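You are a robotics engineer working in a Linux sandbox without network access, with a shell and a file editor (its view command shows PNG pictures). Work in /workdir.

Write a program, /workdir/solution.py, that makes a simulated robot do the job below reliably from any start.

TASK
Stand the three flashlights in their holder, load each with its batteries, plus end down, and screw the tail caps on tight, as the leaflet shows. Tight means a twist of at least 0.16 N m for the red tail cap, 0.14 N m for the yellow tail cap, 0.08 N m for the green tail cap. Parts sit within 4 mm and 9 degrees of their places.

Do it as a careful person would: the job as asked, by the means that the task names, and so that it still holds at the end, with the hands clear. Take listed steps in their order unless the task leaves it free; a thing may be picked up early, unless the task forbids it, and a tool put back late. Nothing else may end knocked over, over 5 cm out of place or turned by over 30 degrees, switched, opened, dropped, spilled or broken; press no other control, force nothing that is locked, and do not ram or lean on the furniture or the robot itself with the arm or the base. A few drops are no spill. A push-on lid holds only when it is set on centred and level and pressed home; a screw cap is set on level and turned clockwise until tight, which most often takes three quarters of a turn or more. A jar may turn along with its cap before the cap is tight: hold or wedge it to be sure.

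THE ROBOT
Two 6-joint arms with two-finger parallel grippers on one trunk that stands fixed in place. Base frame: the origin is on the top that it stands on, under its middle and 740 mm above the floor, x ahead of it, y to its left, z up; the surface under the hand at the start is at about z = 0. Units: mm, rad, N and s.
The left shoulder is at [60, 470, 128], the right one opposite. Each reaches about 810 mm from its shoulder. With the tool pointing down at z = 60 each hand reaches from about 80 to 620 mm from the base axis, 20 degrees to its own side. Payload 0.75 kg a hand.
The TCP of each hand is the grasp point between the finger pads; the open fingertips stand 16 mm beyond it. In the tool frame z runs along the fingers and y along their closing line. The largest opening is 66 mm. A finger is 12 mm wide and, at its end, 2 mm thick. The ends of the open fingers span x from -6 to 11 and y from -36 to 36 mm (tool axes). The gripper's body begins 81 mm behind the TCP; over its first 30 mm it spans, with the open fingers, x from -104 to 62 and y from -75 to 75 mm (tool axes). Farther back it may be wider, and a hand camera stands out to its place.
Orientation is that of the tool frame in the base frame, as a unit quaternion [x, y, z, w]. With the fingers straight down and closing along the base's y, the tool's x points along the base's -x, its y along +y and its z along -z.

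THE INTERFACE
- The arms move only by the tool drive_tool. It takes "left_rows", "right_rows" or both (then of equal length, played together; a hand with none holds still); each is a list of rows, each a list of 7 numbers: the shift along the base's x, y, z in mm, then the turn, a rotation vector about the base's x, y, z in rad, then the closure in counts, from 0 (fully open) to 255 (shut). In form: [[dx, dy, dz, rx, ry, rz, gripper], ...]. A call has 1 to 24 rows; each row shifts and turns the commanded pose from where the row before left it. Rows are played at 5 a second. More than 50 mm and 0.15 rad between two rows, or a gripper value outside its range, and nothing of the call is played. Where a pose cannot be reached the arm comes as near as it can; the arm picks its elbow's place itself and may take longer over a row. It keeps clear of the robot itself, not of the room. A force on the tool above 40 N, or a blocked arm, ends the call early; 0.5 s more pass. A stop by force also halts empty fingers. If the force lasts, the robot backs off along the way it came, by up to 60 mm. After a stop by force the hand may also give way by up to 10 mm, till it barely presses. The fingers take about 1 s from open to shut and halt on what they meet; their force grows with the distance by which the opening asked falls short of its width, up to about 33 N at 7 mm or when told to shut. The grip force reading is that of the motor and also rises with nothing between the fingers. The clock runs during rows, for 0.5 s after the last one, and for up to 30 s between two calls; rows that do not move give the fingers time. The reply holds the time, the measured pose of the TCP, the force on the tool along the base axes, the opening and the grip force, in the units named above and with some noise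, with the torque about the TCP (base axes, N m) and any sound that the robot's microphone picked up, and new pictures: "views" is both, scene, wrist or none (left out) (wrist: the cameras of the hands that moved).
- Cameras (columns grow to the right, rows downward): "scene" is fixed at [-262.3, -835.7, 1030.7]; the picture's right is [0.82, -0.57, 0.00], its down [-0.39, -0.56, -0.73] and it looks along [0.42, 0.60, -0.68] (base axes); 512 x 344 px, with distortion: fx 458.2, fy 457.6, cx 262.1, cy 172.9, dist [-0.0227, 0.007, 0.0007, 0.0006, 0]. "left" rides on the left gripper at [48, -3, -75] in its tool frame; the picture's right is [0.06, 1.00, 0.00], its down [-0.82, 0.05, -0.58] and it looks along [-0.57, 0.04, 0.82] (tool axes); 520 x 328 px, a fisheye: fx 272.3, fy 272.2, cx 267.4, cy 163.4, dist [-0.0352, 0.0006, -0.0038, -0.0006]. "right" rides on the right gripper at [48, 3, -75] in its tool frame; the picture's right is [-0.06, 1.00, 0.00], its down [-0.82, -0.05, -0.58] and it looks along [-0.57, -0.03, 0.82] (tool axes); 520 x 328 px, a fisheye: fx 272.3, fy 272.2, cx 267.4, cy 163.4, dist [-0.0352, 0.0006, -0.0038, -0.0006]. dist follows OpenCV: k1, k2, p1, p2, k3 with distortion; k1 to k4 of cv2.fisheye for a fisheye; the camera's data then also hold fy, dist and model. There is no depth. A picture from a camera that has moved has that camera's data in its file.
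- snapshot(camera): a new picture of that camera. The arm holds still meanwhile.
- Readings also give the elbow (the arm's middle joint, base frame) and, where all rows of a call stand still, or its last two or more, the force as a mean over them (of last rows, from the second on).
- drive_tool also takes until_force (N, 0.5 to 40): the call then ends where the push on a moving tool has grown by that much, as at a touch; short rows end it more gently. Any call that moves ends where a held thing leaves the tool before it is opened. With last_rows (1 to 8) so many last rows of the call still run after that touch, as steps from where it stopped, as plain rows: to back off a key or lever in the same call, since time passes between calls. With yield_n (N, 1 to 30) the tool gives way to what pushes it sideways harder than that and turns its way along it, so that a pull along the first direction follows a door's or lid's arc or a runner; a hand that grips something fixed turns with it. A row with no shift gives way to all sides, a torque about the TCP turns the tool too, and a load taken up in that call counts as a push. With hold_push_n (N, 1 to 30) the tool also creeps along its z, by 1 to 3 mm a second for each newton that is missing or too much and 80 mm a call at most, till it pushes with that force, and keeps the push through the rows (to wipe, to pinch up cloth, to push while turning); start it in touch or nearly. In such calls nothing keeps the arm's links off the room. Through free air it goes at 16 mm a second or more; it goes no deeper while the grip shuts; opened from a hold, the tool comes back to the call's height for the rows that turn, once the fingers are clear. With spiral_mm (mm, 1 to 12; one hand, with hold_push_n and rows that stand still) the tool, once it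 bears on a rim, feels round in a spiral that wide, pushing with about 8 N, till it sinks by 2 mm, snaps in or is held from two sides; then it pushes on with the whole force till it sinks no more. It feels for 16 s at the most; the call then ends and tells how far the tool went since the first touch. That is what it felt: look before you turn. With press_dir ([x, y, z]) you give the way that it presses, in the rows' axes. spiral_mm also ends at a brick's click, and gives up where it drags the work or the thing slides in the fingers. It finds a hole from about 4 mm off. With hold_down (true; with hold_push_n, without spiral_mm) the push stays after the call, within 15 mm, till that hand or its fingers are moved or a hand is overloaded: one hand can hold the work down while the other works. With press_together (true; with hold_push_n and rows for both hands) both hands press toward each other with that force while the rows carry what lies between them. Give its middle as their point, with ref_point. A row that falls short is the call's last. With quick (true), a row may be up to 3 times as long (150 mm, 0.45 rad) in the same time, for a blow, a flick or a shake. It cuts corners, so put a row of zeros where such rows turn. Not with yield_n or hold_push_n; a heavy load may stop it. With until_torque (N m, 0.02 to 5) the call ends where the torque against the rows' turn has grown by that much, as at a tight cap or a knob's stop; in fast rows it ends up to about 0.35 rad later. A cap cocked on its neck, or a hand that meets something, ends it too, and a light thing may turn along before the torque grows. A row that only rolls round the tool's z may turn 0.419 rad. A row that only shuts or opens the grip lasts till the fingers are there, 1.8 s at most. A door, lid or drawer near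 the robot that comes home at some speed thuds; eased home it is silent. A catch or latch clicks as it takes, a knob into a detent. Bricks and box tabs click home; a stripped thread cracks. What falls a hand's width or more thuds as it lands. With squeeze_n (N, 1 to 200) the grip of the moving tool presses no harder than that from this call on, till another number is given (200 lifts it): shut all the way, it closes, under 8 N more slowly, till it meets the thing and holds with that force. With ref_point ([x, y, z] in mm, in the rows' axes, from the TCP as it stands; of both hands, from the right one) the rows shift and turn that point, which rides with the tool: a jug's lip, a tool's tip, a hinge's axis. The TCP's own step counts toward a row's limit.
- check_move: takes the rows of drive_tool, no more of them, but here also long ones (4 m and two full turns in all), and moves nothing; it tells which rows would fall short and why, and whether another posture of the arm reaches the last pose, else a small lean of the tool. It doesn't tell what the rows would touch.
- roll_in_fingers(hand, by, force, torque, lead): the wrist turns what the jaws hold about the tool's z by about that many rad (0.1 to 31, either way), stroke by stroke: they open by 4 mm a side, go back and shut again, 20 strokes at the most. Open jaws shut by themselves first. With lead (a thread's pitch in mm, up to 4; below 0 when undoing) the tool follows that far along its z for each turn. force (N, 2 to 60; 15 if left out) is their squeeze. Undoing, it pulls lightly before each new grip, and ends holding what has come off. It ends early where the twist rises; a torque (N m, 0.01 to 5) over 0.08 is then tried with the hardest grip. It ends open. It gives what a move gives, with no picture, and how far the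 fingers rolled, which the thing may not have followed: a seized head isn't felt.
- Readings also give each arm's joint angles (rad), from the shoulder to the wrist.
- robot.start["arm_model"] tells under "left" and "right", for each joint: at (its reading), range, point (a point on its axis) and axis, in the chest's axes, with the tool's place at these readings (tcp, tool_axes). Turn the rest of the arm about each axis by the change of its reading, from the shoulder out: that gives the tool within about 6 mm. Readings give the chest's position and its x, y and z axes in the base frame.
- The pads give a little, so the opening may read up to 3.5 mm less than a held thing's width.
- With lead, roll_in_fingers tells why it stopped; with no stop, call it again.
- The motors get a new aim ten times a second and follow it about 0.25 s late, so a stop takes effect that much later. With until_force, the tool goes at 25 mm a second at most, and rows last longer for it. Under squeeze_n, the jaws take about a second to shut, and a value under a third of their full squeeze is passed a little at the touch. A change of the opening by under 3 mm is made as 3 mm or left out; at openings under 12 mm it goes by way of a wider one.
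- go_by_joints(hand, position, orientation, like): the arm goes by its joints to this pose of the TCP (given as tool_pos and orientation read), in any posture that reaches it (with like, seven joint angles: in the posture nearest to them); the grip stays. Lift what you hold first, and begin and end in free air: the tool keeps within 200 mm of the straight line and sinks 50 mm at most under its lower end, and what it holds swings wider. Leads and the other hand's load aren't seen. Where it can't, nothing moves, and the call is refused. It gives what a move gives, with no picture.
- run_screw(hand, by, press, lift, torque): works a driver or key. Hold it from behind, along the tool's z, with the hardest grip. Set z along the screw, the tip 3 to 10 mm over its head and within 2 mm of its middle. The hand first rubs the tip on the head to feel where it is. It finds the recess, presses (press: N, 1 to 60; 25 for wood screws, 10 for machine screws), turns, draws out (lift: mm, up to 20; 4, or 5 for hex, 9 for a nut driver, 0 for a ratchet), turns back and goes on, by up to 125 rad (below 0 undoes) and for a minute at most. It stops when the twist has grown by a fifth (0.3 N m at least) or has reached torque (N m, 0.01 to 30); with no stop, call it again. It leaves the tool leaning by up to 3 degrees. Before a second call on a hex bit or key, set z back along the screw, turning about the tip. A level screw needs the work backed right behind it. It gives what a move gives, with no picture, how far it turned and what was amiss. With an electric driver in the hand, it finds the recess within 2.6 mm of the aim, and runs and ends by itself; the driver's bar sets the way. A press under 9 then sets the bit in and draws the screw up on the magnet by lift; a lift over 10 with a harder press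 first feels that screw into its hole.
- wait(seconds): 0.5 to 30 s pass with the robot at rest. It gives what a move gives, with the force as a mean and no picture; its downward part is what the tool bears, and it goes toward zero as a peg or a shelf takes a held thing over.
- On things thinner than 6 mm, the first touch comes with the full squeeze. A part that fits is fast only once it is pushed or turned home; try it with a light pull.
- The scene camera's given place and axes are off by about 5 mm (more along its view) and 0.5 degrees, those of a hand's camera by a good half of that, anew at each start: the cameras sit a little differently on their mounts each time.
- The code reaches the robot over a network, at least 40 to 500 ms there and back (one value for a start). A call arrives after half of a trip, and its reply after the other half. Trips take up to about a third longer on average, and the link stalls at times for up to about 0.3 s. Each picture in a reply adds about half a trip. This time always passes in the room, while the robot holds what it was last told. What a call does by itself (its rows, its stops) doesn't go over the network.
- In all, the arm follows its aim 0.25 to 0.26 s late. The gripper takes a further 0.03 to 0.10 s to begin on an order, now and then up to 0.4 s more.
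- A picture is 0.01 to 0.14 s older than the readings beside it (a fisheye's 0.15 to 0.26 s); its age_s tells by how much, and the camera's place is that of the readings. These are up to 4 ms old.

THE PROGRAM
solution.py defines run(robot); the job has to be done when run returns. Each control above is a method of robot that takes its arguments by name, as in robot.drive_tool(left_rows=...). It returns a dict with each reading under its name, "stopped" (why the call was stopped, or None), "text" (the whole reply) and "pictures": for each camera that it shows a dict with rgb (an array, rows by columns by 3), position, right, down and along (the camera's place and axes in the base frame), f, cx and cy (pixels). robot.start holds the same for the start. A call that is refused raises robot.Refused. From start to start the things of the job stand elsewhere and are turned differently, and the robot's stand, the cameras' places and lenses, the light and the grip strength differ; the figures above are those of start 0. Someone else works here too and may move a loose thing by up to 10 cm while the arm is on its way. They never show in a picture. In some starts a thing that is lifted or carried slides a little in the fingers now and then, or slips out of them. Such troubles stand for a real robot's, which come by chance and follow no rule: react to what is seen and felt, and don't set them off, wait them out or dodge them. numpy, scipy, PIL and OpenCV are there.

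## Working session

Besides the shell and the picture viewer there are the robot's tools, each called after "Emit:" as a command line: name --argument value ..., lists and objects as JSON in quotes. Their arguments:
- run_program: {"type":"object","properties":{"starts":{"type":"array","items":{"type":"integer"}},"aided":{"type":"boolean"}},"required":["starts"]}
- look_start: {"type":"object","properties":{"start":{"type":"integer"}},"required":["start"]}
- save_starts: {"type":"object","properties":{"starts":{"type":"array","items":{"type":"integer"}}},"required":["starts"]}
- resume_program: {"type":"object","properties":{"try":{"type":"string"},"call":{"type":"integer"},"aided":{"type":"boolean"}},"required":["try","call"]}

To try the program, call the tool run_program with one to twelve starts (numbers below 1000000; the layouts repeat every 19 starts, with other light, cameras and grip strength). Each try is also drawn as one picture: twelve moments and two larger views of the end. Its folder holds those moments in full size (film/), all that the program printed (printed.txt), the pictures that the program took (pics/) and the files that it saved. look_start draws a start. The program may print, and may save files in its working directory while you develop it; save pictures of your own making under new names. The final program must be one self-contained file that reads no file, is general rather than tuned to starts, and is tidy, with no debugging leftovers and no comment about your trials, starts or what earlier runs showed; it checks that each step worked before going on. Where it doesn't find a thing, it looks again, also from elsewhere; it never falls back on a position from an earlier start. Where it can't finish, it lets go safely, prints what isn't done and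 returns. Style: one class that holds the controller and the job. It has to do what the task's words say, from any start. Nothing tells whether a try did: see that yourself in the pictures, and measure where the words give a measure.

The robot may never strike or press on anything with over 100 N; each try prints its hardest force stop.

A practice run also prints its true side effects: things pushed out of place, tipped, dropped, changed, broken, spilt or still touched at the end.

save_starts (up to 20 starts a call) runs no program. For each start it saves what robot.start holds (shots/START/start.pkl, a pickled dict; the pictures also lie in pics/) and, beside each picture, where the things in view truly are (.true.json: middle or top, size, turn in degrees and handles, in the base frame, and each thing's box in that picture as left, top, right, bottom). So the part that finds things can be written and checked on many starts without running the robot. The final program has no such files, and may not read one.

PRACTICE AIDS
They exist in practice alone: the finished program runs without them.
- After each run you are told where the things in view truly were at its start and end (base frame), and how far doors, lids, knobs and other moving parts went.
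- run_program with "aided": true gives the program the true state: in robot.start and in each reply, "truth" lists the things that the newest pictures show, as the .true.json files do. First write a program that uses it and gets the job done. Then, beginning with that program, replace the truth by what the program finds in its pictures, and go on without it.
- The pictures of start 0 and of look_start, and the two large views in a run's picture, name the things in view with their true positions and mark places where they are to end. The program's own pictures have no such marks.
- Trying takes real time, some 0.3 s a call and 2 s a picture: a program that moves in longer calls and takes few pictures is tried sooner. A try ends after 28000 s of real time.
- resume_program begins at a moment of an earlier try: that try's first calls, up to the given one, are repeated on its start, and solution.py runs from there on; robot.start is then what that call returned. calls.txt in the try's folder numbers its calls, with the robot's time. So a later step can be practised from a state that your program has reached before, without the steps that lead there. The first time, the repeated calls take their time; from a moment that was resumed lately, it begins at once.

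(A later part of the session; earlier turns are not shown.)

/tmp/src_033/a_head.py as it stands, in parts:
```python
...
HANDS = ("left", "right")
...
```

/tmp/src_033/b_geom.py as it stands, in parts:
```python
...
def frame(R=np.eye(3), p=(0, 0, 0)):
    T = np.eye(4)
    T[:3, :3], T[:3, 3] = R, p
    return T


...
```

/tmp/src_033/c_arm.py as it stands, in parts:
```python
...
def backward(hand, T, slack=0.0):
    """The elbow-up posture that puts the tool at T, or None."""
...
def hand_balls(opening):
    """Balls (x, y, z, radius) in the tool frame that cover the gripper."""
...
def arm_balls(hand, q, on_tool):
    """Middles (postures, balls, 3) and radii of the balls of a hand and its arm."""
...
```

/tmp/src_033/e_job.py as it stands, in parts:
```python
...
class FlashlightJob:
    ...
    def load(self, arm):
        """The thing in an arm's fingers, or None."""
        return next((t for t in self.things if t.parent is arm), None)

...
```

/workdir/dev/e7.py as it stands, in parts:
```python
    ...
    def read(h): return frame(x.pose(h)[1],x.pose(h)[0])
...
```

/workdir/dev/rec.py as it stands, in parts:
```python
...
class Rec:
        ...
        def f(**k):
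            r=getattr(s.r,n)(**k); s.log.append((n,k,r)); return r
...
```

View /workdir/v/a.png

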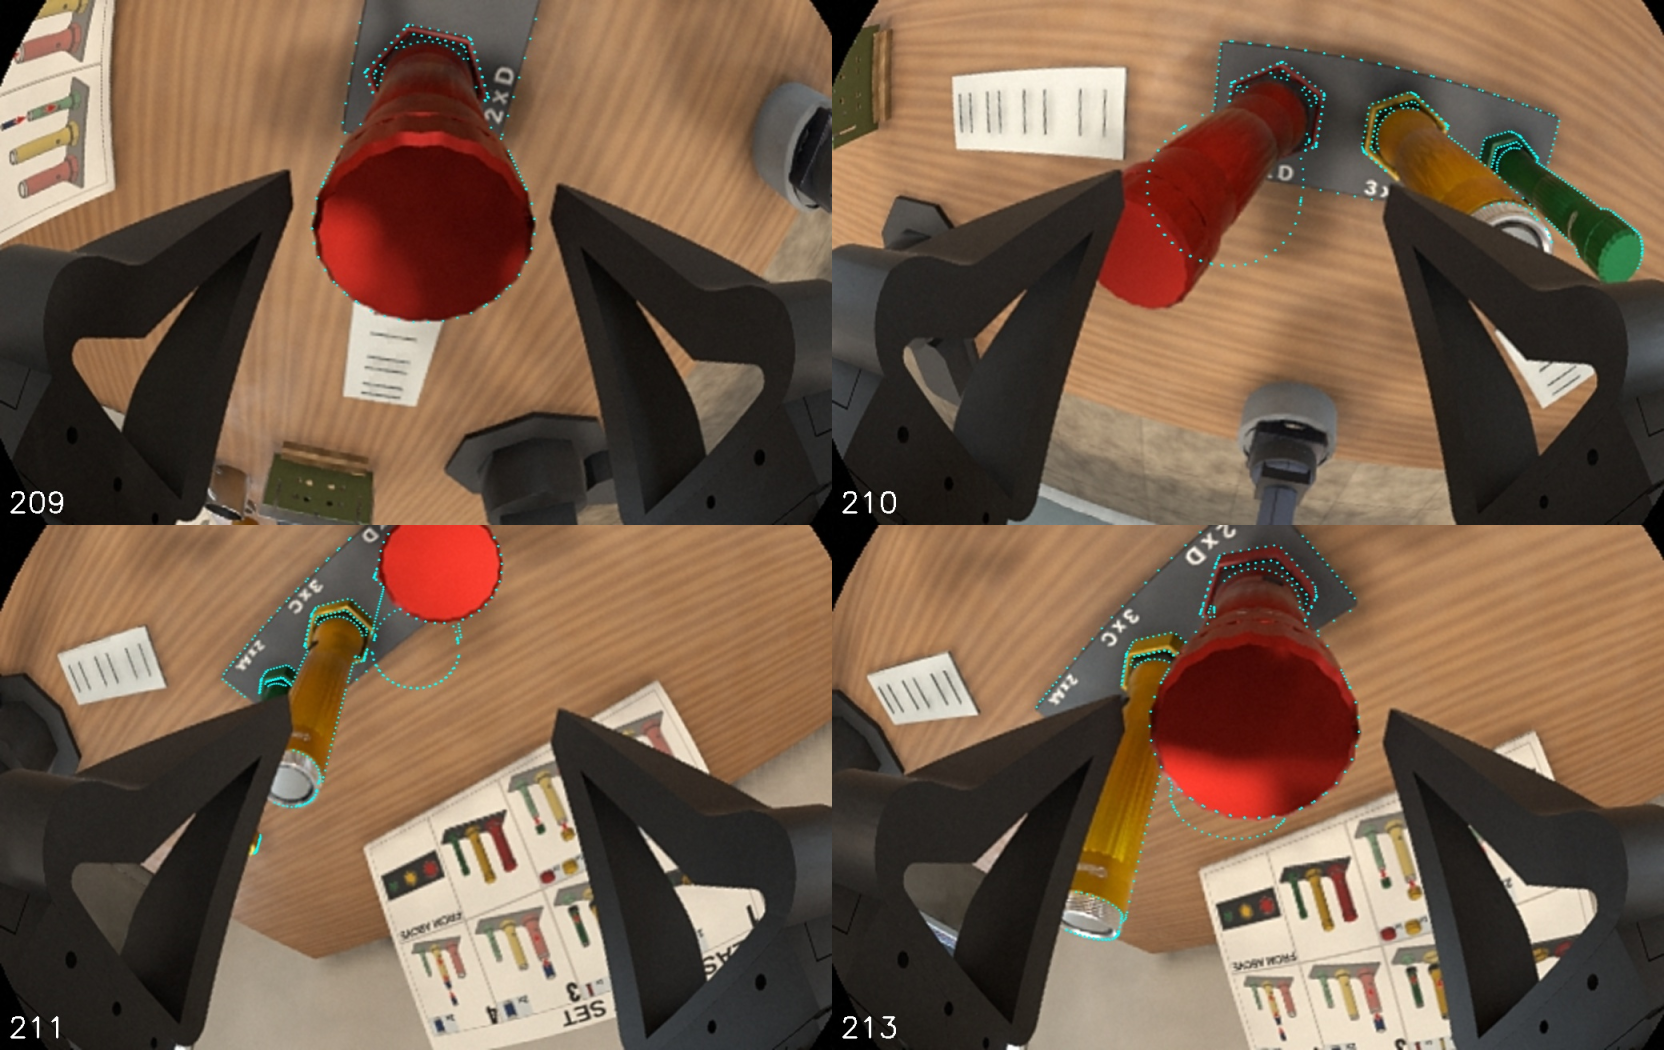

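```bash
cd /workdir; python dev/calls.py 033_start221 left 640 699 | cut -c1-210; sed -n 255,275p runs/033_start221/notes.txt | cut -d'#' -f1 | cut -c1-200
```

```text
640 13 [306.   65.6 195.4] q -1050 275 1325 62 1368 2792 | lag 8 103 -346 -23 287 11 | 5 -10 55 | F 4 -9 2 M 24 10 11 op 48.0  
641 3 [306.   65.7 195.4] q -1050 275 1325 62 1368 2792 | lag 8 103 -346 -23 287 11 | 5 -10 55 | F 4 -8 1 M 19 7 5 op 48.0  
642 3 [313.3  64.5 194.7] q -1037 184 1485 64 1136 2797 | lag -2 72 -298 -37 258 -8 | 0 -15 56 | F 7 -6 1 M 69 -27 5 op 48.1  
643 2 [309.4  61.8 197.2] q -1042 177 1488 52 1128 2789 | lag 3 79 -301 -25 266 0 | 4 -12 54 | F 1 -4 0 M 13 1 1 op 65.3  
645 13 [302.2  73.6 209.3] q -1053 227 1351 72 1368 2762 | lag 7 140 -356 -29 296 3 | 6 -14 41 | F -5 7 -4 M -18 -11 -8 op 65.3  
646 13 [296.8  80.2 209.3] q -1057 308 1222 73 1570 2749 | lag 7 163 -392 -24 308 2 | 6 -14 40 | F -4 8 -4 M -18 -6 -2 op 65.3  
647 9 [303.3  69.7 194.4] q -1052 383 1156 63 1597 2754 | lag 8 172 -417 -19 321 -1 | 7 -13 40 | F -4 9 -3 M -14 -16 3 op 65.3  
648 6 [305.5  69.3 196.6] q -1052 388 1142 73 1605 2746 | lag 9 176 -427 -21 326 4 | 7 -13 40 | F -5 9 -4 M -21 -3 1 op 65.3  
649 5 [305.8  68.5 197.1] q -1052 392 1132 72 1611 2747 | lag 8 178 -431 -26 328 8 | 6 -13 41 | F -5 8 -4 M -13 -16 -3 op 65.3  
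651 20 [304.6  67.5 196.2] q -1048 560 871 59 1892 -2 | lag 5 10 -170 -13 47 -19 | 7 -12 41 | F -6 9 -4 M -11 -12 -1 op 65.3  
652 20 [307.9  65.6 183. ] q -1020 436 1109 -2 1628 -2769 | lag -23 135 -408 48 311 -26 | 4 -10 55 | F 7 -11 3 M 13 14 -1 op 65.3  
654 9 [305.3  68.7 192.4] q -1018 408 1121 -9 1628 -2758 | lag -25 138 -410 51 309 -32 | 4 -11 54 | F 4 -6 1 M -4 5 -1 op 65.3  
655 9 [304.4  66.4 196.9] q -1054 394 1130 66 1608 -2821 | lag -21 137 -410 50 313 -7 | 4 -10 55 | F 3 -5 0 M -4 6 -6 op 65.3  
656 5 [305.1  67.9 198.6] q -1054 391 1130 72 1612 -2811 | lag -21 138 -407 51 310 1 | 4 -10 54 | F 3 -3 -2 M -22 -8 1 op 65.3  
658 2 [305.2  68.2 199. ] q -1054 389 1132 75 1611 -2808 | lag -21 140 -409 49 311 -3 | 4 -10 54 | F 5 -10 2 M 18 1 4 op 48.0  
659 6 [305.3  67.4 199. ] q -1055 387 1135 75 1603 -2809 | lag -21 172 -397 48 306 -3 | 5 -13 35 | F -1 2 8 M -5 20 -1 op 48.0  
660 19 [305.1  65.7 196.2] q -1046 521 932 49 1820 -931 | lag -30 37 -191 73 86 -11 | 6 -12 37 | F -5 8 0 M -69 -5 2 op 48.4  
661 19 [304.9  65.2 195.1] q -1107 517 954 197 1804 902 | lag 31 40 -210 -74 101 26 | 6 -11 38 | F 3 -9 13 M 13 13 8 op 48.1  
662 19 [305.3  65.3 192.4] q -1084 397 1145 138 1591 2773 | lag 8 159 -398 -16 311 26 | 5 -11 40 | F 0 -2 5 M -6 1 9 op 48.4  
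663 3 [305.3  65.3 192.4] q -1084 397 1145 139 1591 2778 | lag 8 159 -398 -16 312 21 | 5 -11 40 | F -1 0 2 M -9 -12 5 op 48.4  
664 2 [301.3  61.2 194. ] q -1116 399 1143 187 1589 2742 | lag 11 152 -412 1 314 35 | 9 -9 48 | F 1 -6 0 M -17 46 0 op 48.4  
665 2 [304.2  62.9 195. ] q -1116 396 1146 205 1587 2743 | lag 12 155 -415 -17 316 35 | 6 -11 47 | F 1 -2 0 M 2 -3 2 op 65.3  
667 13 [306.8  69.6 199.1] q -1049 378 1148 72 1593 2841 | lag 10 152 -434 -20 331 4 | 6 -10 54 | F 1 -1 -4 M -14 -13 2 op 65.3  
668 6 [306.4  69.9 198.8] q -1045 378 1148 62 1596 2833 | lag 6 152 -411 -19 316 -13 | 5 -11 48 | F 4 -8 3 M 20 5 -2 op 65.3  
669 5 [305.5  69.  198.4] q -1047 377 1152 60 1590 2812 | lag 3 154 -406 -17 311 -9 | 4 -12 46 | F 3 -3 2 M 16 9 -3 op 65.3  
670 5 [305.8  68.1 198. ] q -1047 376 1155 60 1582 2812 | lag 3 154 -402 -17 312 -6 | 4 -12 44 | F 3 -6 2 M 16 10 -2 op 65.3  
672 21 [302.7  68.5 202.4] q -1047 522 910 50 1856 -50 | lag 3 8 -157 -6 38 -20 | 7 -12 40 | F -4 8 -4 M -7 -8 -1 op 65.3  
673 20 [306.2  66.5 189.4] q -1020 402 1140 -8 1596 -2771 | lag -24 128 -387 51 298 -38 | 4 -10 53 | F 6 -9 2 M 14 16 -1 op 65.3  
675 8 [305.3  69.5 190.8] q -1017 398 1143 -11 1608 -2769 | lag -25 143 -401 50 308 -33 | 4 -12 50 | F 4 -6 3 M 15 15 -5 op 65.3  
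676 9 [305.4  66.  193.8] q -1046 394 1140 50 1594 -2811 | lag -24 138 -412 55 310 -17 | 4 -12 55 | F 3 -6 0 M 6 10 -3 op 65.3  
677 5 [305.3  68.3 197.3] q -1049 385 1143 63 1599 -2806 | lag -22 144 -415 52 318 -10 | 4 -11 54 | F 3 -4 -1 M -15 -1 0 op 65.3  
679 2 [304.7  69.  198.1] q -1051 384 1142 66 1604 -2808 | lag -21 145 -413 48 312 -9 | 5 -11 53 | F 2 -6 0 M -2 -11 0 op 47.5  
680 6 [304.5  68.1 198.2] q -1053 385 1139 67 1604 -2809 | lag -24 179 -393 51 302 -11 | 5 -15 31 | F -3 9 5 M -6 26 -6 op 47.3  
681 19 [305.   66.6 195.5] q -1043 522 933 44 1823 -943 | lag -33 41 -184 74 81 -7 | 5 -13 33 | F -3 8 2 M -55 -3 2 op 48.1  
682 19 [305.2  65.5 193.9] q -1106 522 950 196 1809 897 | lag 29 40 -198 -78 93 24 | 5 -12 34 | F 4 -7 10 M 7 -5 7 op 47.6  
683 19 [305.   63.8 191.5] q -1087 404 1137 142 1595 2769 | lag 11 157 -382 -24 304 22 | 5 -10 36 | F 2 -4 10 M 1 4 9 op 47.8  
684 3 [305.   63.9 191.5] q -1086 404 1138 139 1595 2772 | lag 10 157 -382 -21 304 19 | 5 -10 36 | F 2 -1 8 M -15 -1 4 op 47.8  
685 2 [299.5  60.2 193. ] q -1122 403 1140 191 1594 2728 | lag 14 160 -411 -2 316 33 | 9 -9 43 | F -2 0 0 M -38 30 -1 op 47.8  
686 2 [301.6  61.4 193.7] q -1122 404 1137 203 1598 2728 | lag 14 158 -407 -14 312 33 | 7 -10 43 | F 0 2 -2 M -11 3 0 op 64.7  
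688 13 [308.7  70.8 191.5] q -1048 397 1145 80 1603 2827 | lag 9 140 -407 -21 318 2 | 5 -9 53 | F 4 -8 2 M 3 -4 0 op 64.7  
689 6 [305.6  69.3 195.9] q -1051 390 1139 71 1608 2814 | lag 6 144 -424 -22 317 -10 | 4 -12 55 | F 2 -2 -2 M -2 -11 -4 op 64.7  
691 21 [302.8  70.2 213.1] q -1049 521 875 58 1890 -51 | lag 4 13 -160 -9 35 -22 | 7 -12 38 | F -2 4 -2 M 9 0 1 op 64.7  
692 20 [306.4  67.7 199.9] q -1022 394 1118 1 1619 -2785 | lag -23 140 -403 48 306 -27 | 4 -10 51 | F 6 -9 2 M 8 6 -4 op 64.7  
694 8 [306.4  67.8 196. ] q -1018 393 1134 -7 1604 -2795 | lag -24 140 -399 52 306 -24 | 4 -10 50 | F 4 -5 1 M 8 11 -5 op 64.7  
695 9 [304.6  66.8 195.6] q -1054 392 1138 68 1602 -2824 | lag -18 138 -392 47 302 -10 | 5 -10 50 | F 5 -9 3 M 15 14 -3 op 64.7  
696 5 [306.   68.2 194.7] q -1052 391 1143 72 1599 -2822 | lag -14 138 -393 45 304 -2 | 6 -9 51 | F 2 -4 -2 M -16 -2 3 op 64.7  
698 2 [306.1  68.5 194.9] q -1051 390 1143 72 1599 -2821 | lag -15 139 -394 45 304 -2 | 6 -10 50 | F 4 -7 0 M -6 1 -4 op 47.1  
699 6 [306.2  67.4 195.1] q -1051 390 1143 70 1595 -2817 | lag -18 171 -382 47 296 -8 | 7 -13 32 | F -4 5 4 M -17 -6 1 op 47.1  
LINE red tail cap
  STOP 623 go_by_joints None | []
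 190 c627 l tip [-14.9 11.9 46.4] sd [0.5 0.7 0.7] lean [-0. 0.5] rc0.96/0 < w1,299,0.00  
 191 c628 r tip [-14.9 12.2 46.9] sd [0.4 0.6 0.4] lean [0.3 0. ] rl0.85/1 rc0.86/3 <  
 192 c631 l tip [ 1. -1.4 14.7] sd [0.3 0.3 0.5] lean [0.4 0. ] rl0.83/0 rc0.86/0 < g3.0,-1.9 t1.7,-1.3  
 193 c632 r tip [ 1. -1.4 14.8] sd [0.3 0.3 0.4] lean [ 0.6 -0.3] rl0.83/0 rc0.92/2 <  
 194 c634 l tip [-0.3 -0.6 5.4] sd [0.3 0.3 0.4] lean [ 0.8 -0.8] rl0.54/1 rl+0.54/1 rc0.87/0 < g0.7,-0.5  
 195 c635 r tip [-0.3 -0.6 5.4] sd [0.3 0.3 0.3] lean [ 0.6 -0.8] rl0.86/0 rc0.82/0 <  
 196 c637 l tip [ 0.3 -1.6 -5. ] sd [0.3 0.3 0.4] lean [ 0.4 -0. ] rc0.96/2 < g1.9,2.2  
 197 c638 r tip [ 0.2 -1.2 -4.8] sd [0.3 0.3 0.3] lean [ 0.4 -0. ] rl0.83/1 rc0.95/2 <  
   TRUE stroke 2.58 None None None F [3.7, -7.7, 1.3] op 48.0 TW  2.792/0.011/0.03
 198 c644 l in tool [-14.4 -3.4 19. ] op 65.3 rc0.95/1 < rlx  
 199 c650 l in tool [-0.1 0.9 22.7] op 65.3 rc0.96/1 < g14.8,11.9 g3.0,-3.1 t1.5,-1.1 t0.8,-0.5  
 200 c653 l in tool [-2.9 1.4 10. ] op 65.3 rc0.95/1 <  
 201 c657 l in tool [-0.1 -0.3 24.4] op 65.3 rc0.96/1 < g0.8,-3.5 g1.9,-0.2 t0.3,1.4  
   TRUE regrip 2.58 None None None F [-0.7, 1.6, 8.3] op 48.0 TW 
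   TRUE stroke 8.17 None None None F [-1.3, 0.3, 2.2] op 48.4 TW  2.778/0.021/0.07
 202 c666 l in tool [-3.1 -2. 19.8] op 65.3 rc0.97/2 < g1.0,4.7 rlx  
 203 c671 l in tool [-1. -0.6 24.9] op 65.3 rc0.99/1 < g1.6,2.8 t1.5,2.6 t0.3,2.2 t0.7,1.9  
 204 c674 l in tool [-2.4 -0.7 17.8] op 65.3 rc0.97/1 <  
 205 c678 l in tool [-0.3 -0.4 24.6] op 65.3 rc0.99/0 < g1.1,-3.6 g2.4,-1.5 t0.3,1.8  
```

```bash
cd /workdir; python dev/calls.py 033_start221 left 606 642 | cut -c1-330; python - <<'E'
import pickle,numpy as np,os
L=pickle.load(open('/workdir/runs/033_start221/log.pkl','rb'))
np.set_printoptions(suppress=True,linewidth=220,precision=2)
for i in (623,636,639,640,642,702,703):
    n,k,r=L[i]; print(i,n,{a:(np.sum(b,0) if 'rows' in a else b) for a,b in k.items()}); print('   ',r['text'][:260].replace('\n',' | '))
E
cat dev/rp.py; cat dev/hs.py
```

```text
608 20 [436.2 229.4 126.5] q -656 351 1444 199 1384 148 | lag 7 -47 -56 -38 5 18 | 7 -10 37 | F 2 -2 3 M 18 11 5 op 66.0  
610 11 [423.5 224.2  63.8] q -629 374 1617 82 1153 174 | lag 3 -68 -22 -38 -10 1 | 6 -12 36 | F 1 -1 3 M 18 11 -3 op 66.0  
611 5 [415.7 227.2  58.3] q -633 361 1658 82 1132 161 | lag 2 -102 -29 -41 -4 4 | 7 -14 52 | F 7 -5 0 M 15 14 -3 op 66.0  
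612 5 [416.5 226.5  64.3] q -629 354 1648 71 1145 163 | lag 2 -100 -42 -33 -1 3 | 10 -14 56 | F 0 0 -5 M -9 -13 -2 op 66.0  
614 10 [419.9 224.6  36.4] q -628 399 1678 75 1057 163 | lag 2 -70 -19 -33 -8 6 | 7 -12 36 | F 2 -1 3 M 13 23 3 op 66.0  
615 5 [417.3 226.7  31.3] q -630 400 1697 80 1041 158 | lag -1 -102 -19 -37 -7 8 | 8 -14 50 | F 7 -5 0 M 11 22 2 op 66.0  
617 6 [417.6 224.5  24.3] q -633 416 1698 81 1025 153 | lag 1 -76 -12 -38 -12 11 | 7 -12 36 | F 1 -1 3 M 8 18 1 op 66.0  
618 5 [417.5 225.3  23.3] q -628 416 1701 71 1021 163 | lag 1 -76 -12 -34 -8 9 | 7 -11 36 | F 0 -1 2 M 3 -4 -2 op 66.0  
619 2 [417.7 225.7  22.9] q -628 417 1700 73 1023 165 | lag 1 -78 -10 -36 -10 7 | 6 -12 37 | F -4 2 3 M -14 -24 -6 op 47.7  
620 10 [413.9 229.4  63.9] q -626 343 1665 69 1139 177 | lag -1 -98 -47 -31 5 -6 | 10 -15 56 | F 1 -1 -5 M -10 -20 -3 op 47.7  
625 24 [291.1  80.4 249.2] q -1069 361 1007 77 1787 206 | lag 15 15 -167 -36 32 -2 | 7 -13 42 | F -6 9 -4 M 21 7 5 op 47.7  
629 11 [309.2  66.6 216.7] q -1049 427 1012 75 1711 220 | lag 12 7 -146 -34 33 -7 | 6 -13 40 | F -1 2 0 M 12 2 3 op 47.7  
630 5 [306.9  65.7 217.3] q -1054 427 1010 75 1716 215 | lag 10 6 -163 -34 46 -11 | 5 -13 45 | F -3 5 -3 M -13 -4 -6 op 47.7  
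633 6 [305.8  66.3 208. ] q -1056 426 1043 77 1694 206 | lag 12 -33 -130 -35 23 -4 | 4 -10 55 | F 6 -10 3 M 17 14 1 op 47.7  
636 9 [306.4  65.3 197.7] q -1054 415 1095 72 1638 209 | lag 12 -36 -119 -33 20 1 | 5 -10 53 | F 4 -8 3 M 15 9 -3 op 47.7  
639 13 [304.3  66.8 196.1] q -1083 335 1230 136 1497 1459 | lag 41 43 -253 -97 159 47 | 7 -12 55 | F 2 -7 5 M 65 42 12 op 48.1  
640 13 [306.   65.6 195.4] q -1050 275 1325 62 1368 2792 | lag 8 103 -346 -23 287 11 | 5 -10 55 | F 4 -9 2 M 24 10 11 op 48.0  
641 3 [306.   65.7 195.4] q -1050 275 1325 62 1368 2792 | lag 8 103 -346 -23 287 11 | 5 -10 55 | F 4 -8 1 M 19 7 5 op 48.0  
642 3 [313.3  64.5 194.7] q -1037 184 1485 64 1136 2797 | lag -2 72 -298 -37 258 -8 | 0 -15 56 | F 7 -6 1 M 69 -27 5 op 48.1  
623 go_by_joints {'hand': 'right', 'position': [257.9564186691207, -476.93894734122586, 370.9807549220383], 'like': [-0.131, -0.469, 0.0, 1.562, 0.106, 1.936, -0.031], 'orientation': [0.02917336559389496, 0.9957091842931711, 0.04048957886663437, 0.0779277168750326]}
    time: 1322.1 | left_tool_pos: [414.8, 229.1, 66.2] | left_orientation: [0.404, 0.914, 0.031, 0.007] | left_contact_force: [1.8, -1.6, -2.7] | left_moment: [-0.03, -0.13, 0.01] | left_opening: 47.7 | left_finger_force: 19.4 | left_joint angles: [0.627, 0.34, 0.0, 1.663, -0.0
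636 drive_tool {'left_rows': array([   1.42,   -1.25,  -11.89,   -0.01,   -0.  ,   -0.01, 2295.  ])}
    time: 1347.7 | left_tool_pos: [306.4, 65.3, 197.7] | left_orientation: [0.588, 0.808, 0.034, 0.012] | left_contact_force: [4.4, -7.8, 3.4] | left_moment: [0.15, 0.09, -0.03] | left_opening: 47.7 | left_finger_force: 19.8 | left_joint angles: [1.054, 0.415, 0.0, 1.093, -0.07
639 drive_tool {'left_rows': array([   0.03,   -0.03,   -0.31,    0.13,   -0.12,   -1.29, 3315.  ]), 'until_torque': 0.16}
    time: 1353.5 | left_tool_pos: [304.3, 66.8, 196.1] | left_orientation: [0.953, 0.292, 0.074, 0.026] | left_contact_force: [2.3, -6.8, 5.2] | left_moment: [0.65, 0.42, 0.12] | left_opening: 48.1 | left_finger_force: 19.7 | left_joint angles: [1.084, 0.335, 0.0, 1.229, -0.136
640 drive_tool {'left_rows': array([   0.03,   -0.03,   -0.31,    0.13,   -0.12,   -1.29, 3315.  ]), 'until_torque': 0.16}
    time: 1356.9 | left_tool_pos: [306.0, 65.6, 195.4] | left_orientation: [0.934, -0.345, 0.086, 0.032] | left_contact_force: [3.9, -8.9, 1.8] | left_moment: [0.24, 0.1, 0.11] | left_opening: 48.0 | left_finger_force: 19.9 | left_joint angles: [1.051, 0.276, 0.0, 1.323, -0.063
642 drive_tool {'left_rows': array([  2.22,  -5.49,   0.51,  -0.16,  -0.08,   0.01, 765.  ])}
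    time: 1359.8 | left_tool_pos: [313.3, 64.5, 194.7] | left_orientation: [0.924, -0.342, 0.149, 0.083] | left_contact_force: [7.1, -5.7, 1.2] | left_moment: [0.69, -0.27, 0.05] | left_opening: 48.1 | left_finger_force: 19.3 | left_joint angles: [1.038, 0.183, 0.0, 1.485, -0.0
702 drive_tool {'left_rows': array([   0.03,    0.05,   -0.44,    0.12,    0.22,   -1.86, 4845.  ]), 'until_torque': 0.16}
    time: 1516.7 | left_tool_pos: [306.6, 64.4, 190.5] | left_orientation: [0.995, 0.03, 0.078, -0.056] | left_contact_force: [-1.6, 0.9, 1.5] | left_moment: [-0.05, -0.02, -0.08] | left_opening: 47.5 | left_finger_force: 19.4 | left_joint angles: [1.103, 0.435, 0.0, 1.098, -0.
703 drive_tool {'left_rows': array([  3.22, -11.34,  44.75,   0.06,  -0.01,   0.06, 510.  ])}
    time: 1518.1 | left_tool_pos: [311.4, 51.7, 232.9] | left_orientation: [0.991, 0.059, 0.08, -0.087] | left_contact_force: [-6.1, 13.6, -11.7] | left_moment: [-0.25, -0.05, -0.06] | left_opening: 47.3 | left_finger_force: 20.7 | left_joint angles: [1.117, 0.597, 0.0, 0.689, 
"""replay a run's own solution.py against its log; hook file optional"""
import sys,pickle,os
run=sys.argv[1]
os.makedirs('/tmp/rp',exist_ok=True); os.chdir('/tmp/rp')
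class End(Exception): pass
class Replay:
    class Refused(Exception): pass
    def __init__(s,run): s.L=pickle.load(open(f'/workdir/runs/{run}/log.pkl','rb')); s.start=s.L[0][2]; s.i=0
    def __getattr__(s,n):
        def f(**k):
            s.i+=1
            if s.i>=len(s.L) or s.L[s.i][0]!=n: raise End((s.i,n))
            return s.L[s.i][2]
        return f
exec(open(f'/workdir/runs/{run}/solution.py').read())
Rec.save=lambda s:None
if len(sys.argv)>2: exec(open(sys.argv[2] if sys.argv[2][0]=='/' else '/workdir/dev/'+sys.argv[2]).read())
try: run(Replay(sys.argv[1]))
except End as e: print('end',e)
_fm=FlashlightJob.find_missing; _find=FlashlightJob.find; CASES=[]
def fm(s,views):
    if s.n>0:
        CASES.append((flatten({k:v for k,v in vars(s).items() if k not in('robot','notes','note')}),[(v.arm.hand,v.q,v.picture) for v in views],s.reading))
        pickle.dump(CASES,open(f'/tmp/search_{sys.argv[1]}.pkl','wb'))
    before=[t for t in s.things if t.pose is None and not t.done]
    _fm(s,views)
    print(s.n,len(views),[(t.name,None if t.pose is None else middle(t,t.pose)) for t in before] if s.n else '',flush=True)
FlashlightJob.find_missing=fm
cv2.imwrite=lambda *a:None
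```

```bash
cd /workdir; python dev/calls.py 033_start221 left 1 608 | awk -F'|' '{split($1,a," "); print a[1], a[2], "|", $3, "|", substr($4,1,150)}' | awk 'NR>0' > /tmp/c.txt; python - <<'E'
import re
prev=None
for l in open('/tmp/c.txt'):
    p=l.split('|'); d=[int(x) for x in p[1].split()]
    if 'reach' in l or 'stop' in l or 'leant' in l or (prev and (abs(d[1])>8)!=(abs(prev[1])>8)): print(l.strip()[:220])
    prev=d
E
grep -n STOP runs/033_start221/notes.txt | cut -c1-260
```

```text
107 2 |  2 -10 34  |  F 0 -1 2 M -18 6 -3 op 48.8
138 6 |  1 -7 50  |  F 2 -10 3 M 0 -7 3 op 65.8
140 12 |  2 -12 35  |  F 0 0 2 M 20 11 3 op 65.8
175 9 |  0 -6 55  |  F 5 -7 4 M 10 11 1 op 61.0
177 10 |  4 -11 37  |  F 0 0 4 M 15 15 0 op 61.0
191 5 |  4 -8 69  |  F 0 -12 0 M 9 -6 2 op 34.5
195 8 |  2 -9 64  |  F -1 -14 3 M 32 5 -1 op 34.5
201 13 |  -1 -2 49  |  F 7 -6 5 M -16 -13 3 op 61.5
202 13 |  -3 -11 38  |  F 5 -1 4 M 10 -20 4 op 61.5
257 5 |  3 -7 61  |  F -1 -12 0 M 7 4 19 op 12.7
261 6 |  1 -9 60  |  F 1 -9 0 M 5 6 17 op 12.7
262 5 |  1 -8 59  |  F 1 -10 1 M 9 7 21 op 12.7
267 10 |  3 -12 41  |  F -1 -2 2 M 7 7 16 op 12.7
273 8 |  3 -8 66  |  F 1 1 -3 M -2 -4 -18 op 30.7
276 17 |  2 -11 43  |  F 6 -1 0 M 1 -24 -2 op 30.7
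313 2 |  3 -8 55  |  F 0 -5 0 M -2 4 4 op 49.5
315 15 |  2 -11 37  |  F 0 0 2 M -5 -19 5 op 49.5
1:  STOP 4 go_by_joints None | []
2:  STOP 7 go_by_joints None | []
32:  STOP 106 drive_tool stopped in row 3 (right hand): the force on the tool passed its limit at 40 N (the readings are from after the stop) (hand on the other arm); the commanded pose is now the measured one | []
35:  STOP 111 go_by_joints None | []
100:  STOP 271 drive_tool None | ['heard: thud']
133:  STOP 349 drive_tool None | ['heard: thud']
166:  STOP 418 drive_tool None | ['heard: thud']
244:  STOP 591 drive_tool stopped in row 6 (right hand): the torque grew by the amount asked; the commanded pose is now the measured one | []
256:  STOP 623 go_by_joints None | []
283:  STOP 702 drive_tool stopped in row 12 (left hand): the torque grew by the amount asked; the commanded pose is now the measured one | []
288:  STOP 708 drive_tool stopped in row 4 (left hand): the force on the tool passed its limit at 42 N (the readings are from after the stop); the commanded pose is now the measured one | []
290:  STOP 715 go_by_joints None | []
294:  STOP 726 drive_tool stopped in row 3 (left hand): the torque grew by the amount asked; the commanded pose is now the measured one | []
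306:  STOP 761 go_by_joints None | []
338:  STOP 852 drive_tool stopped in row 9 (right hand): the torque grew by the amount asked; the commanded pose is now the measured one | []
344:  STOP 875 go_by_joints None | []
```

```bash
cd /workdir; python - <<'E'
import pickle,numpy as np,os,glob
np.set_printoptions(suppress=True,linewidth=220,precision=1)
for run in ['033_start221','033_start222','033_start216']:
    L=pickle.load(open(f'/workdir/runs/{run}/log.pkl','rb'))
    for i,(n,k,r) in enumerate(L):
        if r.get('stopped'):
            h='left' if 'left_rows' in k else 'right'; o='left' if h=='right' else 'right'
            P=[np.array(x[2][o+'_tool_pos']) for x in L[i-8:i+4] if o+'_tool_pos' in x[2] and o+'_rows' not in x[1]]
            print(run,i,h,r['stopped'][25:70],[ (p-P[0]).round(0).tolist() for p in P[-6:]])
L=pickle.load(open(f'/workdir/runs/033_start221/log.pkl','rb'))
print(L[106][2]['text'][-700:])
src=''.join(open('/workdir/src/'+f).read() for f in sorted(os.listdir('/workdir/src')) if f.endswith('.py')); exec(src)
for i in (94,97,98,100,101,103,104,105,106,107):
    r=L[i][2]; B={}
    for h in HANDS:
        T=frame(Rotation.from_quat(r[h+'_orientation']).as_matrix(),r[h+'_tool_pos']); q=backward(h,T,1); B[h]=arm_balls(h,q,hand_balls(r[h+'_opening']))
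    d=np.linalg.norm(B['left'][0][0][:,None]-B['right'][0][0],axis=2)-B['left'][1][:,None]-B['right'][1]
    k=np.unravel_index(d.argmin(),d.shape); print(i,L[i][0],d.min().round(1),k,r['left_tool_pos'],r['right_tool_pos'],B['left'][0][0][k[0]],B['right'][0][0][k[1]])
E
```

```text
033_start221 106 right and): the force on the tool passed its limit  [[0.0, 9.0, -26.0], [-1.0, 10.0, -31.0], [-1.0, 11.0, -35.0], [-1.0, 12.0, -36.0], [-3.0, 23.0, -69.0], [-3.0, 23.0, -70.0]]
033_start221 591 right and): the torque grew by the amount asked; th [[0.0, 0.0, 0.0], [0.0, 0.0, -0.0], [0.0, 0.0, -0.0], [0.0, 0.0, -0.0], [0.0, -0.0, -0.0], [0.0, -0.0, -0.0]]
033_start221 702 left and): the torque grew by the amount asked; th [[0.0, 0.0, -0.0], [0.0, 0.0, -0.0], [0.0, 0.0, -0.0], [0.0, 0.0, -0.0], [0.0, 0.0, -0.0], [0.0, 0.0, -0.0]]
033_start221 708 left nd): the force on the tool passed its limit a [[0.0, 0.0, 0.0], [0.0, 0.0, 0.0], [0.0, 0.0, 0.0], [0.0, -0.0, 0.0], [0.0, 0.0, 0.0], [0.0, 0.0, 0.0]]
033_start221 726 left nd): the torque grew by the amount asked; the [[-0.0, 0.0, 0.0], [-0.0, 0.0, 0.0], [-1.0, 0.0, 0.0], [-1.0, 0.0, 0.0], [-1.0, 0.0, 0.0], [-1.0, 0.0, 0.0]]
033_start221 852 right and): the torque grew by the amount asked; th [[0.0, 0.0, 0.0], [0.0, 0.0, 0.0], [0.0, 0.0, 0.0], [0.0, 0.0, 0.0], [0.0, 0.0, 0.0], [0.0, 0.0, 0.0]]
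033_start222 105 right hand): the held thing left the tool; the comm [[0.0, -0.0, -0.0], [0.0, -0.0, -1.0], [0.0, -0.0, -1.0], [0.0, -0.0, -0.0], [-0.0, -0.0, -0.0], [-0.0, -0.0, 0.0]]
033_start222 388 right and): the held thing left the tool; the comma [[0.0, 0.0, -0.0], [0.0, -0.0, -0.0], [0.0, -0.0, -0.0], [0.0, -0.0, -0.0], [0.0, -0.0, -1.0], [0.0, -0.0, -0.0]]
033_start222 565 right and): the torque grew by the amount asked; th [[0.0, 0.0, 0.0], [0.0, 0.0, 0.0], [0.0, 0.0, 0.0], [0.0, 0.0, 0.0], [0.0, 0.0, -0.0], [0.0, 0.0, -0.0]]
033_start222 673 right and): the torque grew by the amount asked; th [[0.0, -0.0, 0.0], [0.0, -0.0, -0.0], [0.0, -0.0, -0.0], [0.0, -0.0, -0.0], [0.0, -0.0, -0.0], [0.0, -0.0, -0.0]]
033_start222 779 right and): the torque grew by the amount asked; th [[-0.0, 0.0, 0.0], [-0.0, 0.0, 0.0], [-0.0, 0.0, 0.0], [-0.0, 0.0, 0.0], [-0.0, 0.0, 0.0], [-0.0, 0.0, 0.0]]
033_start216 149 left nd): the held thing left the tool; the comman [[0.0, 0.0, -0.0], [-0.0, -0.0, 0.0], [-0.0, -0.0, -0.0], [-0.0, -0.0, -0.0], [-0.0, -0.0, -0.0], [-0.0, -0.0, -0.0]]
033_start216 482 left and): the torque grew by the amount asked; th [[0.0, 0.0, 0.0], [0.0, 0.0, 0.0], [-0.0, 0.0, 0.0], [-0.0, 0.0, 0.0], [-0.0, 0.0, 0.0], [-0.0, 0.0, 0.0]]
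033_start216 576 right and): the torque grew by the amount asked; th [[0.0, -0.0, 0.0], [0.0, 0.0, 0.0], [0.0, 0.0, 0.0], [0.0, 0.0, 0.0], [0.0, 0.0, 0.0], [0.0, 0.0, 0.0]]
033_start216 709 right and): the torque grew by the amount asked; th [[0.0, 0.0, 0.0], [0.0, 0.0, 0.0], [0.0, 0.0, 0.0], [0.0, 0.0, 0.0], [0.0, 0.0, 0.0], [0.0, 0.0, 0.0]]
5.0]
right_tool_pos: [187.1, -71.6, 175.1]
right_orientation: [-0.602, 0.797, 0.057, -0.012]
right_contact_force: [-0.5, -3.8, 1.4]
right_moment: [0.32, -0.06, -0.03]
right_opening: 65.8
right_finger_force: 0.1
right_joint angles: [1.21, 0.18, 0.0, 1.522, 0.112, 1.401, -0.101]
right_elbow: [100.0, -365.0, 413.0]
right joints allow a turn about the tool's z of: [3.142, -2.967]
chest position: [-0.0, -0.0, 128.2]
chest axes: [[1.0, 0.0, 0.0], [0.0, 1.0, 0.0], [0.0, 0.0, 1.0]]
stops so far: 1, the hardest at 40 N
stopped in row 3 (right hand): the force on the tool passed its limit at 40 N (the readings are from after the stop) (hand on the other arm); the commanded pose is now the measured one
94 drive_tool 89.3 (np.int64(41), np.int64(37)) [218.1, 40.9, 145.4] [308.8, -105.7, 197.3] [206.4  47.4 275.9] [274.5 -69.5 299. ]
97 drive_tool 89.9 (np.int64(41), np.int64(37)) [218.2, 40.8, 145.2] [309.3, -105.7, 200.2] [206.6  47.1 275.7] [274.6 -70.1 301.9]
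98 drive_tool 55.7 (np.int64(41), np.int64(41)) [218.2, 40.8, 144.9] [186.8, -73.7, 278.7] [206.6  47.1 275.4] [216.1   0.3 383. ]
100 drive_tool 1.6 (np.int64(41), np.int64(41)) [218.2, 41.1, 143.0] [186.2, -68.0, 214.2] [207.1  46.9 273.6] [216.8   4.  319.6]
101 drive_tool 3.6 (np.int64(41), np.int64(41)) [217.7, 41.2, 141.6] [184.7, -71.4, 212.4] [205.9  46.4 272.2] [215.4   0.3 317.9]
103 drive_tool 2.4 (np.int64(41), np.int64(41)) [218.2, 49.5, 119.1] [190.1, -65.9, 182.6] [209.4  46.8 250. ] [220.1  -0.5 292.3]
104 drive_tool 2.2 (np.int64(41), np.int64(41)) [217.4, 50.4, 113.5] [186.9, -69.4, 178.3] [208.1  45.3 244.3] [218.1  -2.1 286.5]
105 drive_tool 2.4 (np.int64(41), np.int64(41)) [217.0, 51.7, 109.9] [186.7, -70.7, 175.5] [207.8  45.4 240.6] [217.8  -2.1 283. ]
106 drive_tool 3.3 (np.int64(41), np.int64(41)) [216.9, 52.3, 108.9] [187.1, -71.6, 175.1] [207.3  45.3 239.6] [218.3  -2.7 282.4]
107 drive_tool 21.2 (np.int64(41), np.int64(41)) [215.6, 59.7, 84.4] [187.2, -71.6, 175.3] [208.2  43.9 214.4] [218.4  -2.7 282.6]
```

```bash
cd /workdir; cat > dev/gap.py <<'E'
import pickle,numpy as np,os,sys,glob
src=''.join(open('/workdir/src/'+f).read() for f in sorted(os.listdir('/workdir/src')) if f.endswith('.py')); exec(src)
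for run in sorted(glob.glob(f'/workdir/runs/{sys.argv[1]}*')):
    L=pickle.load(open(run+'/log.pkl','rb')); G=[]
    for i,(n,k,r) in enumerate(L):
        if 'left_tool_pos' not in r: continue
        B={}
        for h in HANDS:
            T=frame(Rotation.from_quat(r[h+'_orientation']).as_matrix(),r[h+'_tool_pos']); q=backward(h,T,1); B[h]=arm_balls(h,q,hand_balls(r[h+'_opening']))
        d=np.linalg.norm(B['left'][0][0][:,None]-B['right'][0][0],axis=2)-B['left'][1][:,None]-B['right'][1]
        G.append((round(d.min()),i))
    G.sort(); out=[]
    for g,i in G:
        if g<45 and all(abs(i-j)>20 for _,j in out): out.append((g,i))
    print(run[-12:],out,flush=True)
E
python dev/gap.py 033; for s in 215 216 220 223; do echo == $s; grep -B5 -A5 "MISHAP" runs/033_start$s/notes.txt | cut -d'#' -f1 | cut -c1-170; done
```

```text
033_start212 [(42, 577), (43, 604)]
033_start213 []
033_start214 [(34, 188), (36, 356)]
033_start215 [(25, 195), (40, 628), (42, 603)]
033_start216 [(33, 99)]
033_start217 [(39, 285), (44, 329)]
033_start218 []
033_start219 [(38, 323), (43, 634)]
033_start220 [(32, 183)]
033_start221 [(1, 108), (34, 306), (39, 271), (41, 226)]
033_start222 [(37, 698)]
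033_start223 [(31, 759), (33, 792)]
== 215
 33 c129 l tip [ 0.8 -0.6 25.1] sd [0.3 0.3 0.3] lean [-0.1 -0.2] hh0.77/0 rl0.86/0 <  
 34 c134 r tip [ 0.6 -0.3 25.1] sd [0.3 0.3 0.4] lean [-0.1 -0.6] hh0.88/0 rl0.72/1 < t1.1,1.3 t1.7,2.0 t2.3,0.9 t0.7,0.8  
 35 c135 l tip [ 0.5 -0.3 24.5] sd [0.3 0.3 0.3] lean [-0.1 -0.5] hh0.81/0 rl0.89/3 <  
 36 c139 r tip [0.1 0.4 9.9] sd [0.8 0.7 0.9] lean [0.1 1.3] hh0.84/2 rl0.23/8 rl+0.66/2 < g1.5,3.7 g1.3,2.9 g5.2,10.0  
 37 c140 l tip [-0.2 0. 9.5] sd [0.5 0.6 0.4] lean [0.3 1.5] hh0.84/0 rl0.85/1 <  
MISHAP the red flashlight does not go in
LINE red flashlight
 38 c145 r tip [ 0.7 0.6 57.5] sd [0.5 0.5 0.5] lean [-0.1 0.6] hh0.81/1 rl0.88/6 < rlx rlx g0.9,2.5 w1,291,0.24  
 39 c146 l tip [ 0.6 0.6 57.8] sd [0.4 0.4 0.3] lean [-0.1 0.6] hh0.91/0 rl0.81/1 <  
 40 c148 r tip [ 0.1 -0.6 35.3] sd [0.4 0.4 0.5] lean [0.2 0.1] hh0.76/1 rl0.90/2 < g0.7,1.3  
 41 c149 l tip [ 0.2 -0.6 35.4] sd [0.3 0.4 0.3] lean [0.2 0.1] hh0.88/0 rl0.74/0 <  
--
 138 c394 r tip [-0.3 -0.3 17.6] sd [0.5 0.3 0.3] lean [0.1 0.3] yl0.84/1 C20.73/2 < g0.5,1.4  
 139 c395 l tip [-0.2 -0.3 17.6] sd [0.3 0.3 0.2] lean [0. 0.3] yl0.88/0 C20.67/0 <  
 140 c397 r tip [-0.4 -0.7 5.6] sd [0.4 0.2 0.2] lean [0.2 0.3] yl0.86/1 C20.71/1 < g0.5,-0.4  
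 141 c398 l tip [-0.4 -0.7 5.6] sd [0.3 0.2 0.2] lean [0.2 0.4] yl0.90/0 C20.75/0 <  
 142 c401 r in tool [25.1 0.9 23. ] op 24.2 C20.60/1 C2+0.83/15 < g0.7,-0.6 g0.7,0.8  
MISHAP the C cell 2 does not go in
LINE C cell 2
 143 c407 r tip [-6.9 -0.6 40.4] sd [1.8 1.2 1.2] lean [2.9 1.2] C20.49/0 C2+0.90/11 < rlx rlx g0.9,-3.8 w1,234,0.08  
 144 c408 l tip [-9.3 -0.3 40.8] sd [0.5 1.2 0.5] lean [2.9 1.2] yl0.91/2 C20.87/2 <  
 145 c411 r tip [ 0.6 0.2 16.3] sd [0.5 0.3 0.3] lean [ 0.2 -0. ] yl0.88/0 C20.67/0 < g2.8,2.5 t0.5,-0.1  
 146 c412 l tip [ 0.3 0.3 16. ] sd [0.4 0.3 0.2] lean [0.2 0.2] yl0.84/0 C20.89/3 <  
== 216
PICK AA cell 1 left 324 tilt 1.10  [252.4 326.5  12. ]
 43 c142 l in tool [-20. -2.6 119. ] op 31.5 A10.88/1 <  
 44 c144 l in tool [13.8 -0.6 59.6] op 31.5 A10.89/0 < g1.0,-0.1  
 45 c146 l in tool [24.8 0.5 35.4] op 31.5 A10.83/1 < g0.4,-0.2  
  STOP 149 drive_tool stopped in row 7 (left hand): the held thing left the tool; the commanded pose is now the measured one | []
MISHAP the left arm was stopped in row 7 (left hand): the held thing left the tool; the commanded pose is now the measured one
FORGET AA cell 1
  STOP 154 go_by_joints None | []
SEARCH 4 [('AA cell 1', (array([254.4, 325.9,   9.6]), array([ 1.,  0., -0.])))]
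 46 c166 l in tool [-30.8 -26.7 161. ] op 66.0 A10.77/0 < g0.5,-0.1 rlx rlx  
PICK AA cell 1 left 390 tilt 1.10  [253.8 325.7  10. ]
--
  STOP 597 go_by_joints None | []
 180 c599 r in tool [ 38.1 3. 130.6] op 66.0 yc0.73/2 <  
 181 c601 r in tool [18.5 0.4 59.5] op 66.0 yc0.89/1 < g0.3,-0.9  
FORGET yellow tail cap
 182 c603 r  yc0.00/0 yc+0.00/0 < g0.5,1.4  
MISHAP the yellow tail cap is not seen where it was expected
SEARCH 4 [('yellow tail cap', (array([ 94.2, -48.9,  11.4]), array([0., 0., 1.])))]
PICK yellow tail cap right 1339 tilt 0.30  [ 94.2 -48.9  11.4]
 183 c621 r in tool [ 37.6 1.1 125.2] op 66.0 yc0.65/2 < rlx rlx g0.6,0.2  
 184 c623 r in tool [20. -0.7 61.6] op 66.0 yc0.86/2 < g0.6,1.4  
 185 c625 r in tool [11.5 0.9 30.9] op 66.0 yc0.94/0 < g1.4,0.3  
== 220
  STOP 623 go_by_joints None | []
 188 c625 l in tool [ 33.3 0.1 121.6] op 65.9 yc0.75/0 <  
 189 c628 l in tool [17.4 0.3 58.3] op 65.9 yc0.96/2 < g0.8,-5.8 g0.8,-2.6  
FORGET yellow tail cap
 190 c630 l  yc0.00/0 yc+0.00/0 < g1.4,4.0  
MISHAP the yellow tail cap is not seen where it was expected
SEARCH 4 [('yellow tail cap', (array([ 179.7, -163.5,   11.8]), array([-0., -0.,  1.])))]
PICK yellow tail cap right 1183 tilt 0.30  [ 179.7 -163.5   11.8]
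 191 c650 r in tool [ 39.5 1.2 125.5] op 65.9 yc0.90/1 < rlx g1.0,-6.9 rlx  
 192 c652 r in tool [17.8 0.3 61.6] op 65.9 yc0.95/3 < g1.1,0.5  
 193 c654 r in tool [10.7 0.6 29.5] op 65.9 yc0.90/0 < g1.0,-1.4  
== 223
 174 c559 r in tool [14.9 0.1 59.1] op 66.1 rc0.99/1 < g0.4,-1.3 g0.6,1.3 rlx g1.9,-3.5  
PICK red tail cap left 1183 tilt 0.00  [189.5  10.3  11.9]
 175 c564 l in tool [ -5.9 2.2 120.1] op 66.1 rc0.98/1 <  
FORGET red tail cap
 176 c566 l  rc0.00/0 rc+0.00/0 < g2.1,0.4  
MISHAP the red tail cap is not seen where it was expected
SEARCH 4 [('red tail cap', (array([137.7, -33.6,  11.8]), array([-0.,  0.,  1.])))]
PICK red tail cap left 1245 tilt 0.30  [137.7 -33.6  11.8]
 177 c584 l in tool [ 36.5 7.7 120.6] op 66.1 rc0.97/3 < rlx rlx  
 178 c586 l in tool [20. -1.9 59. ] op 66.1 rc0.92/1 < g2.2,-2.3  
 179 c588 l in tool [10.9 -0. 32.8] op 66.1 rc0.96/0 < g0.3,1.7  
```

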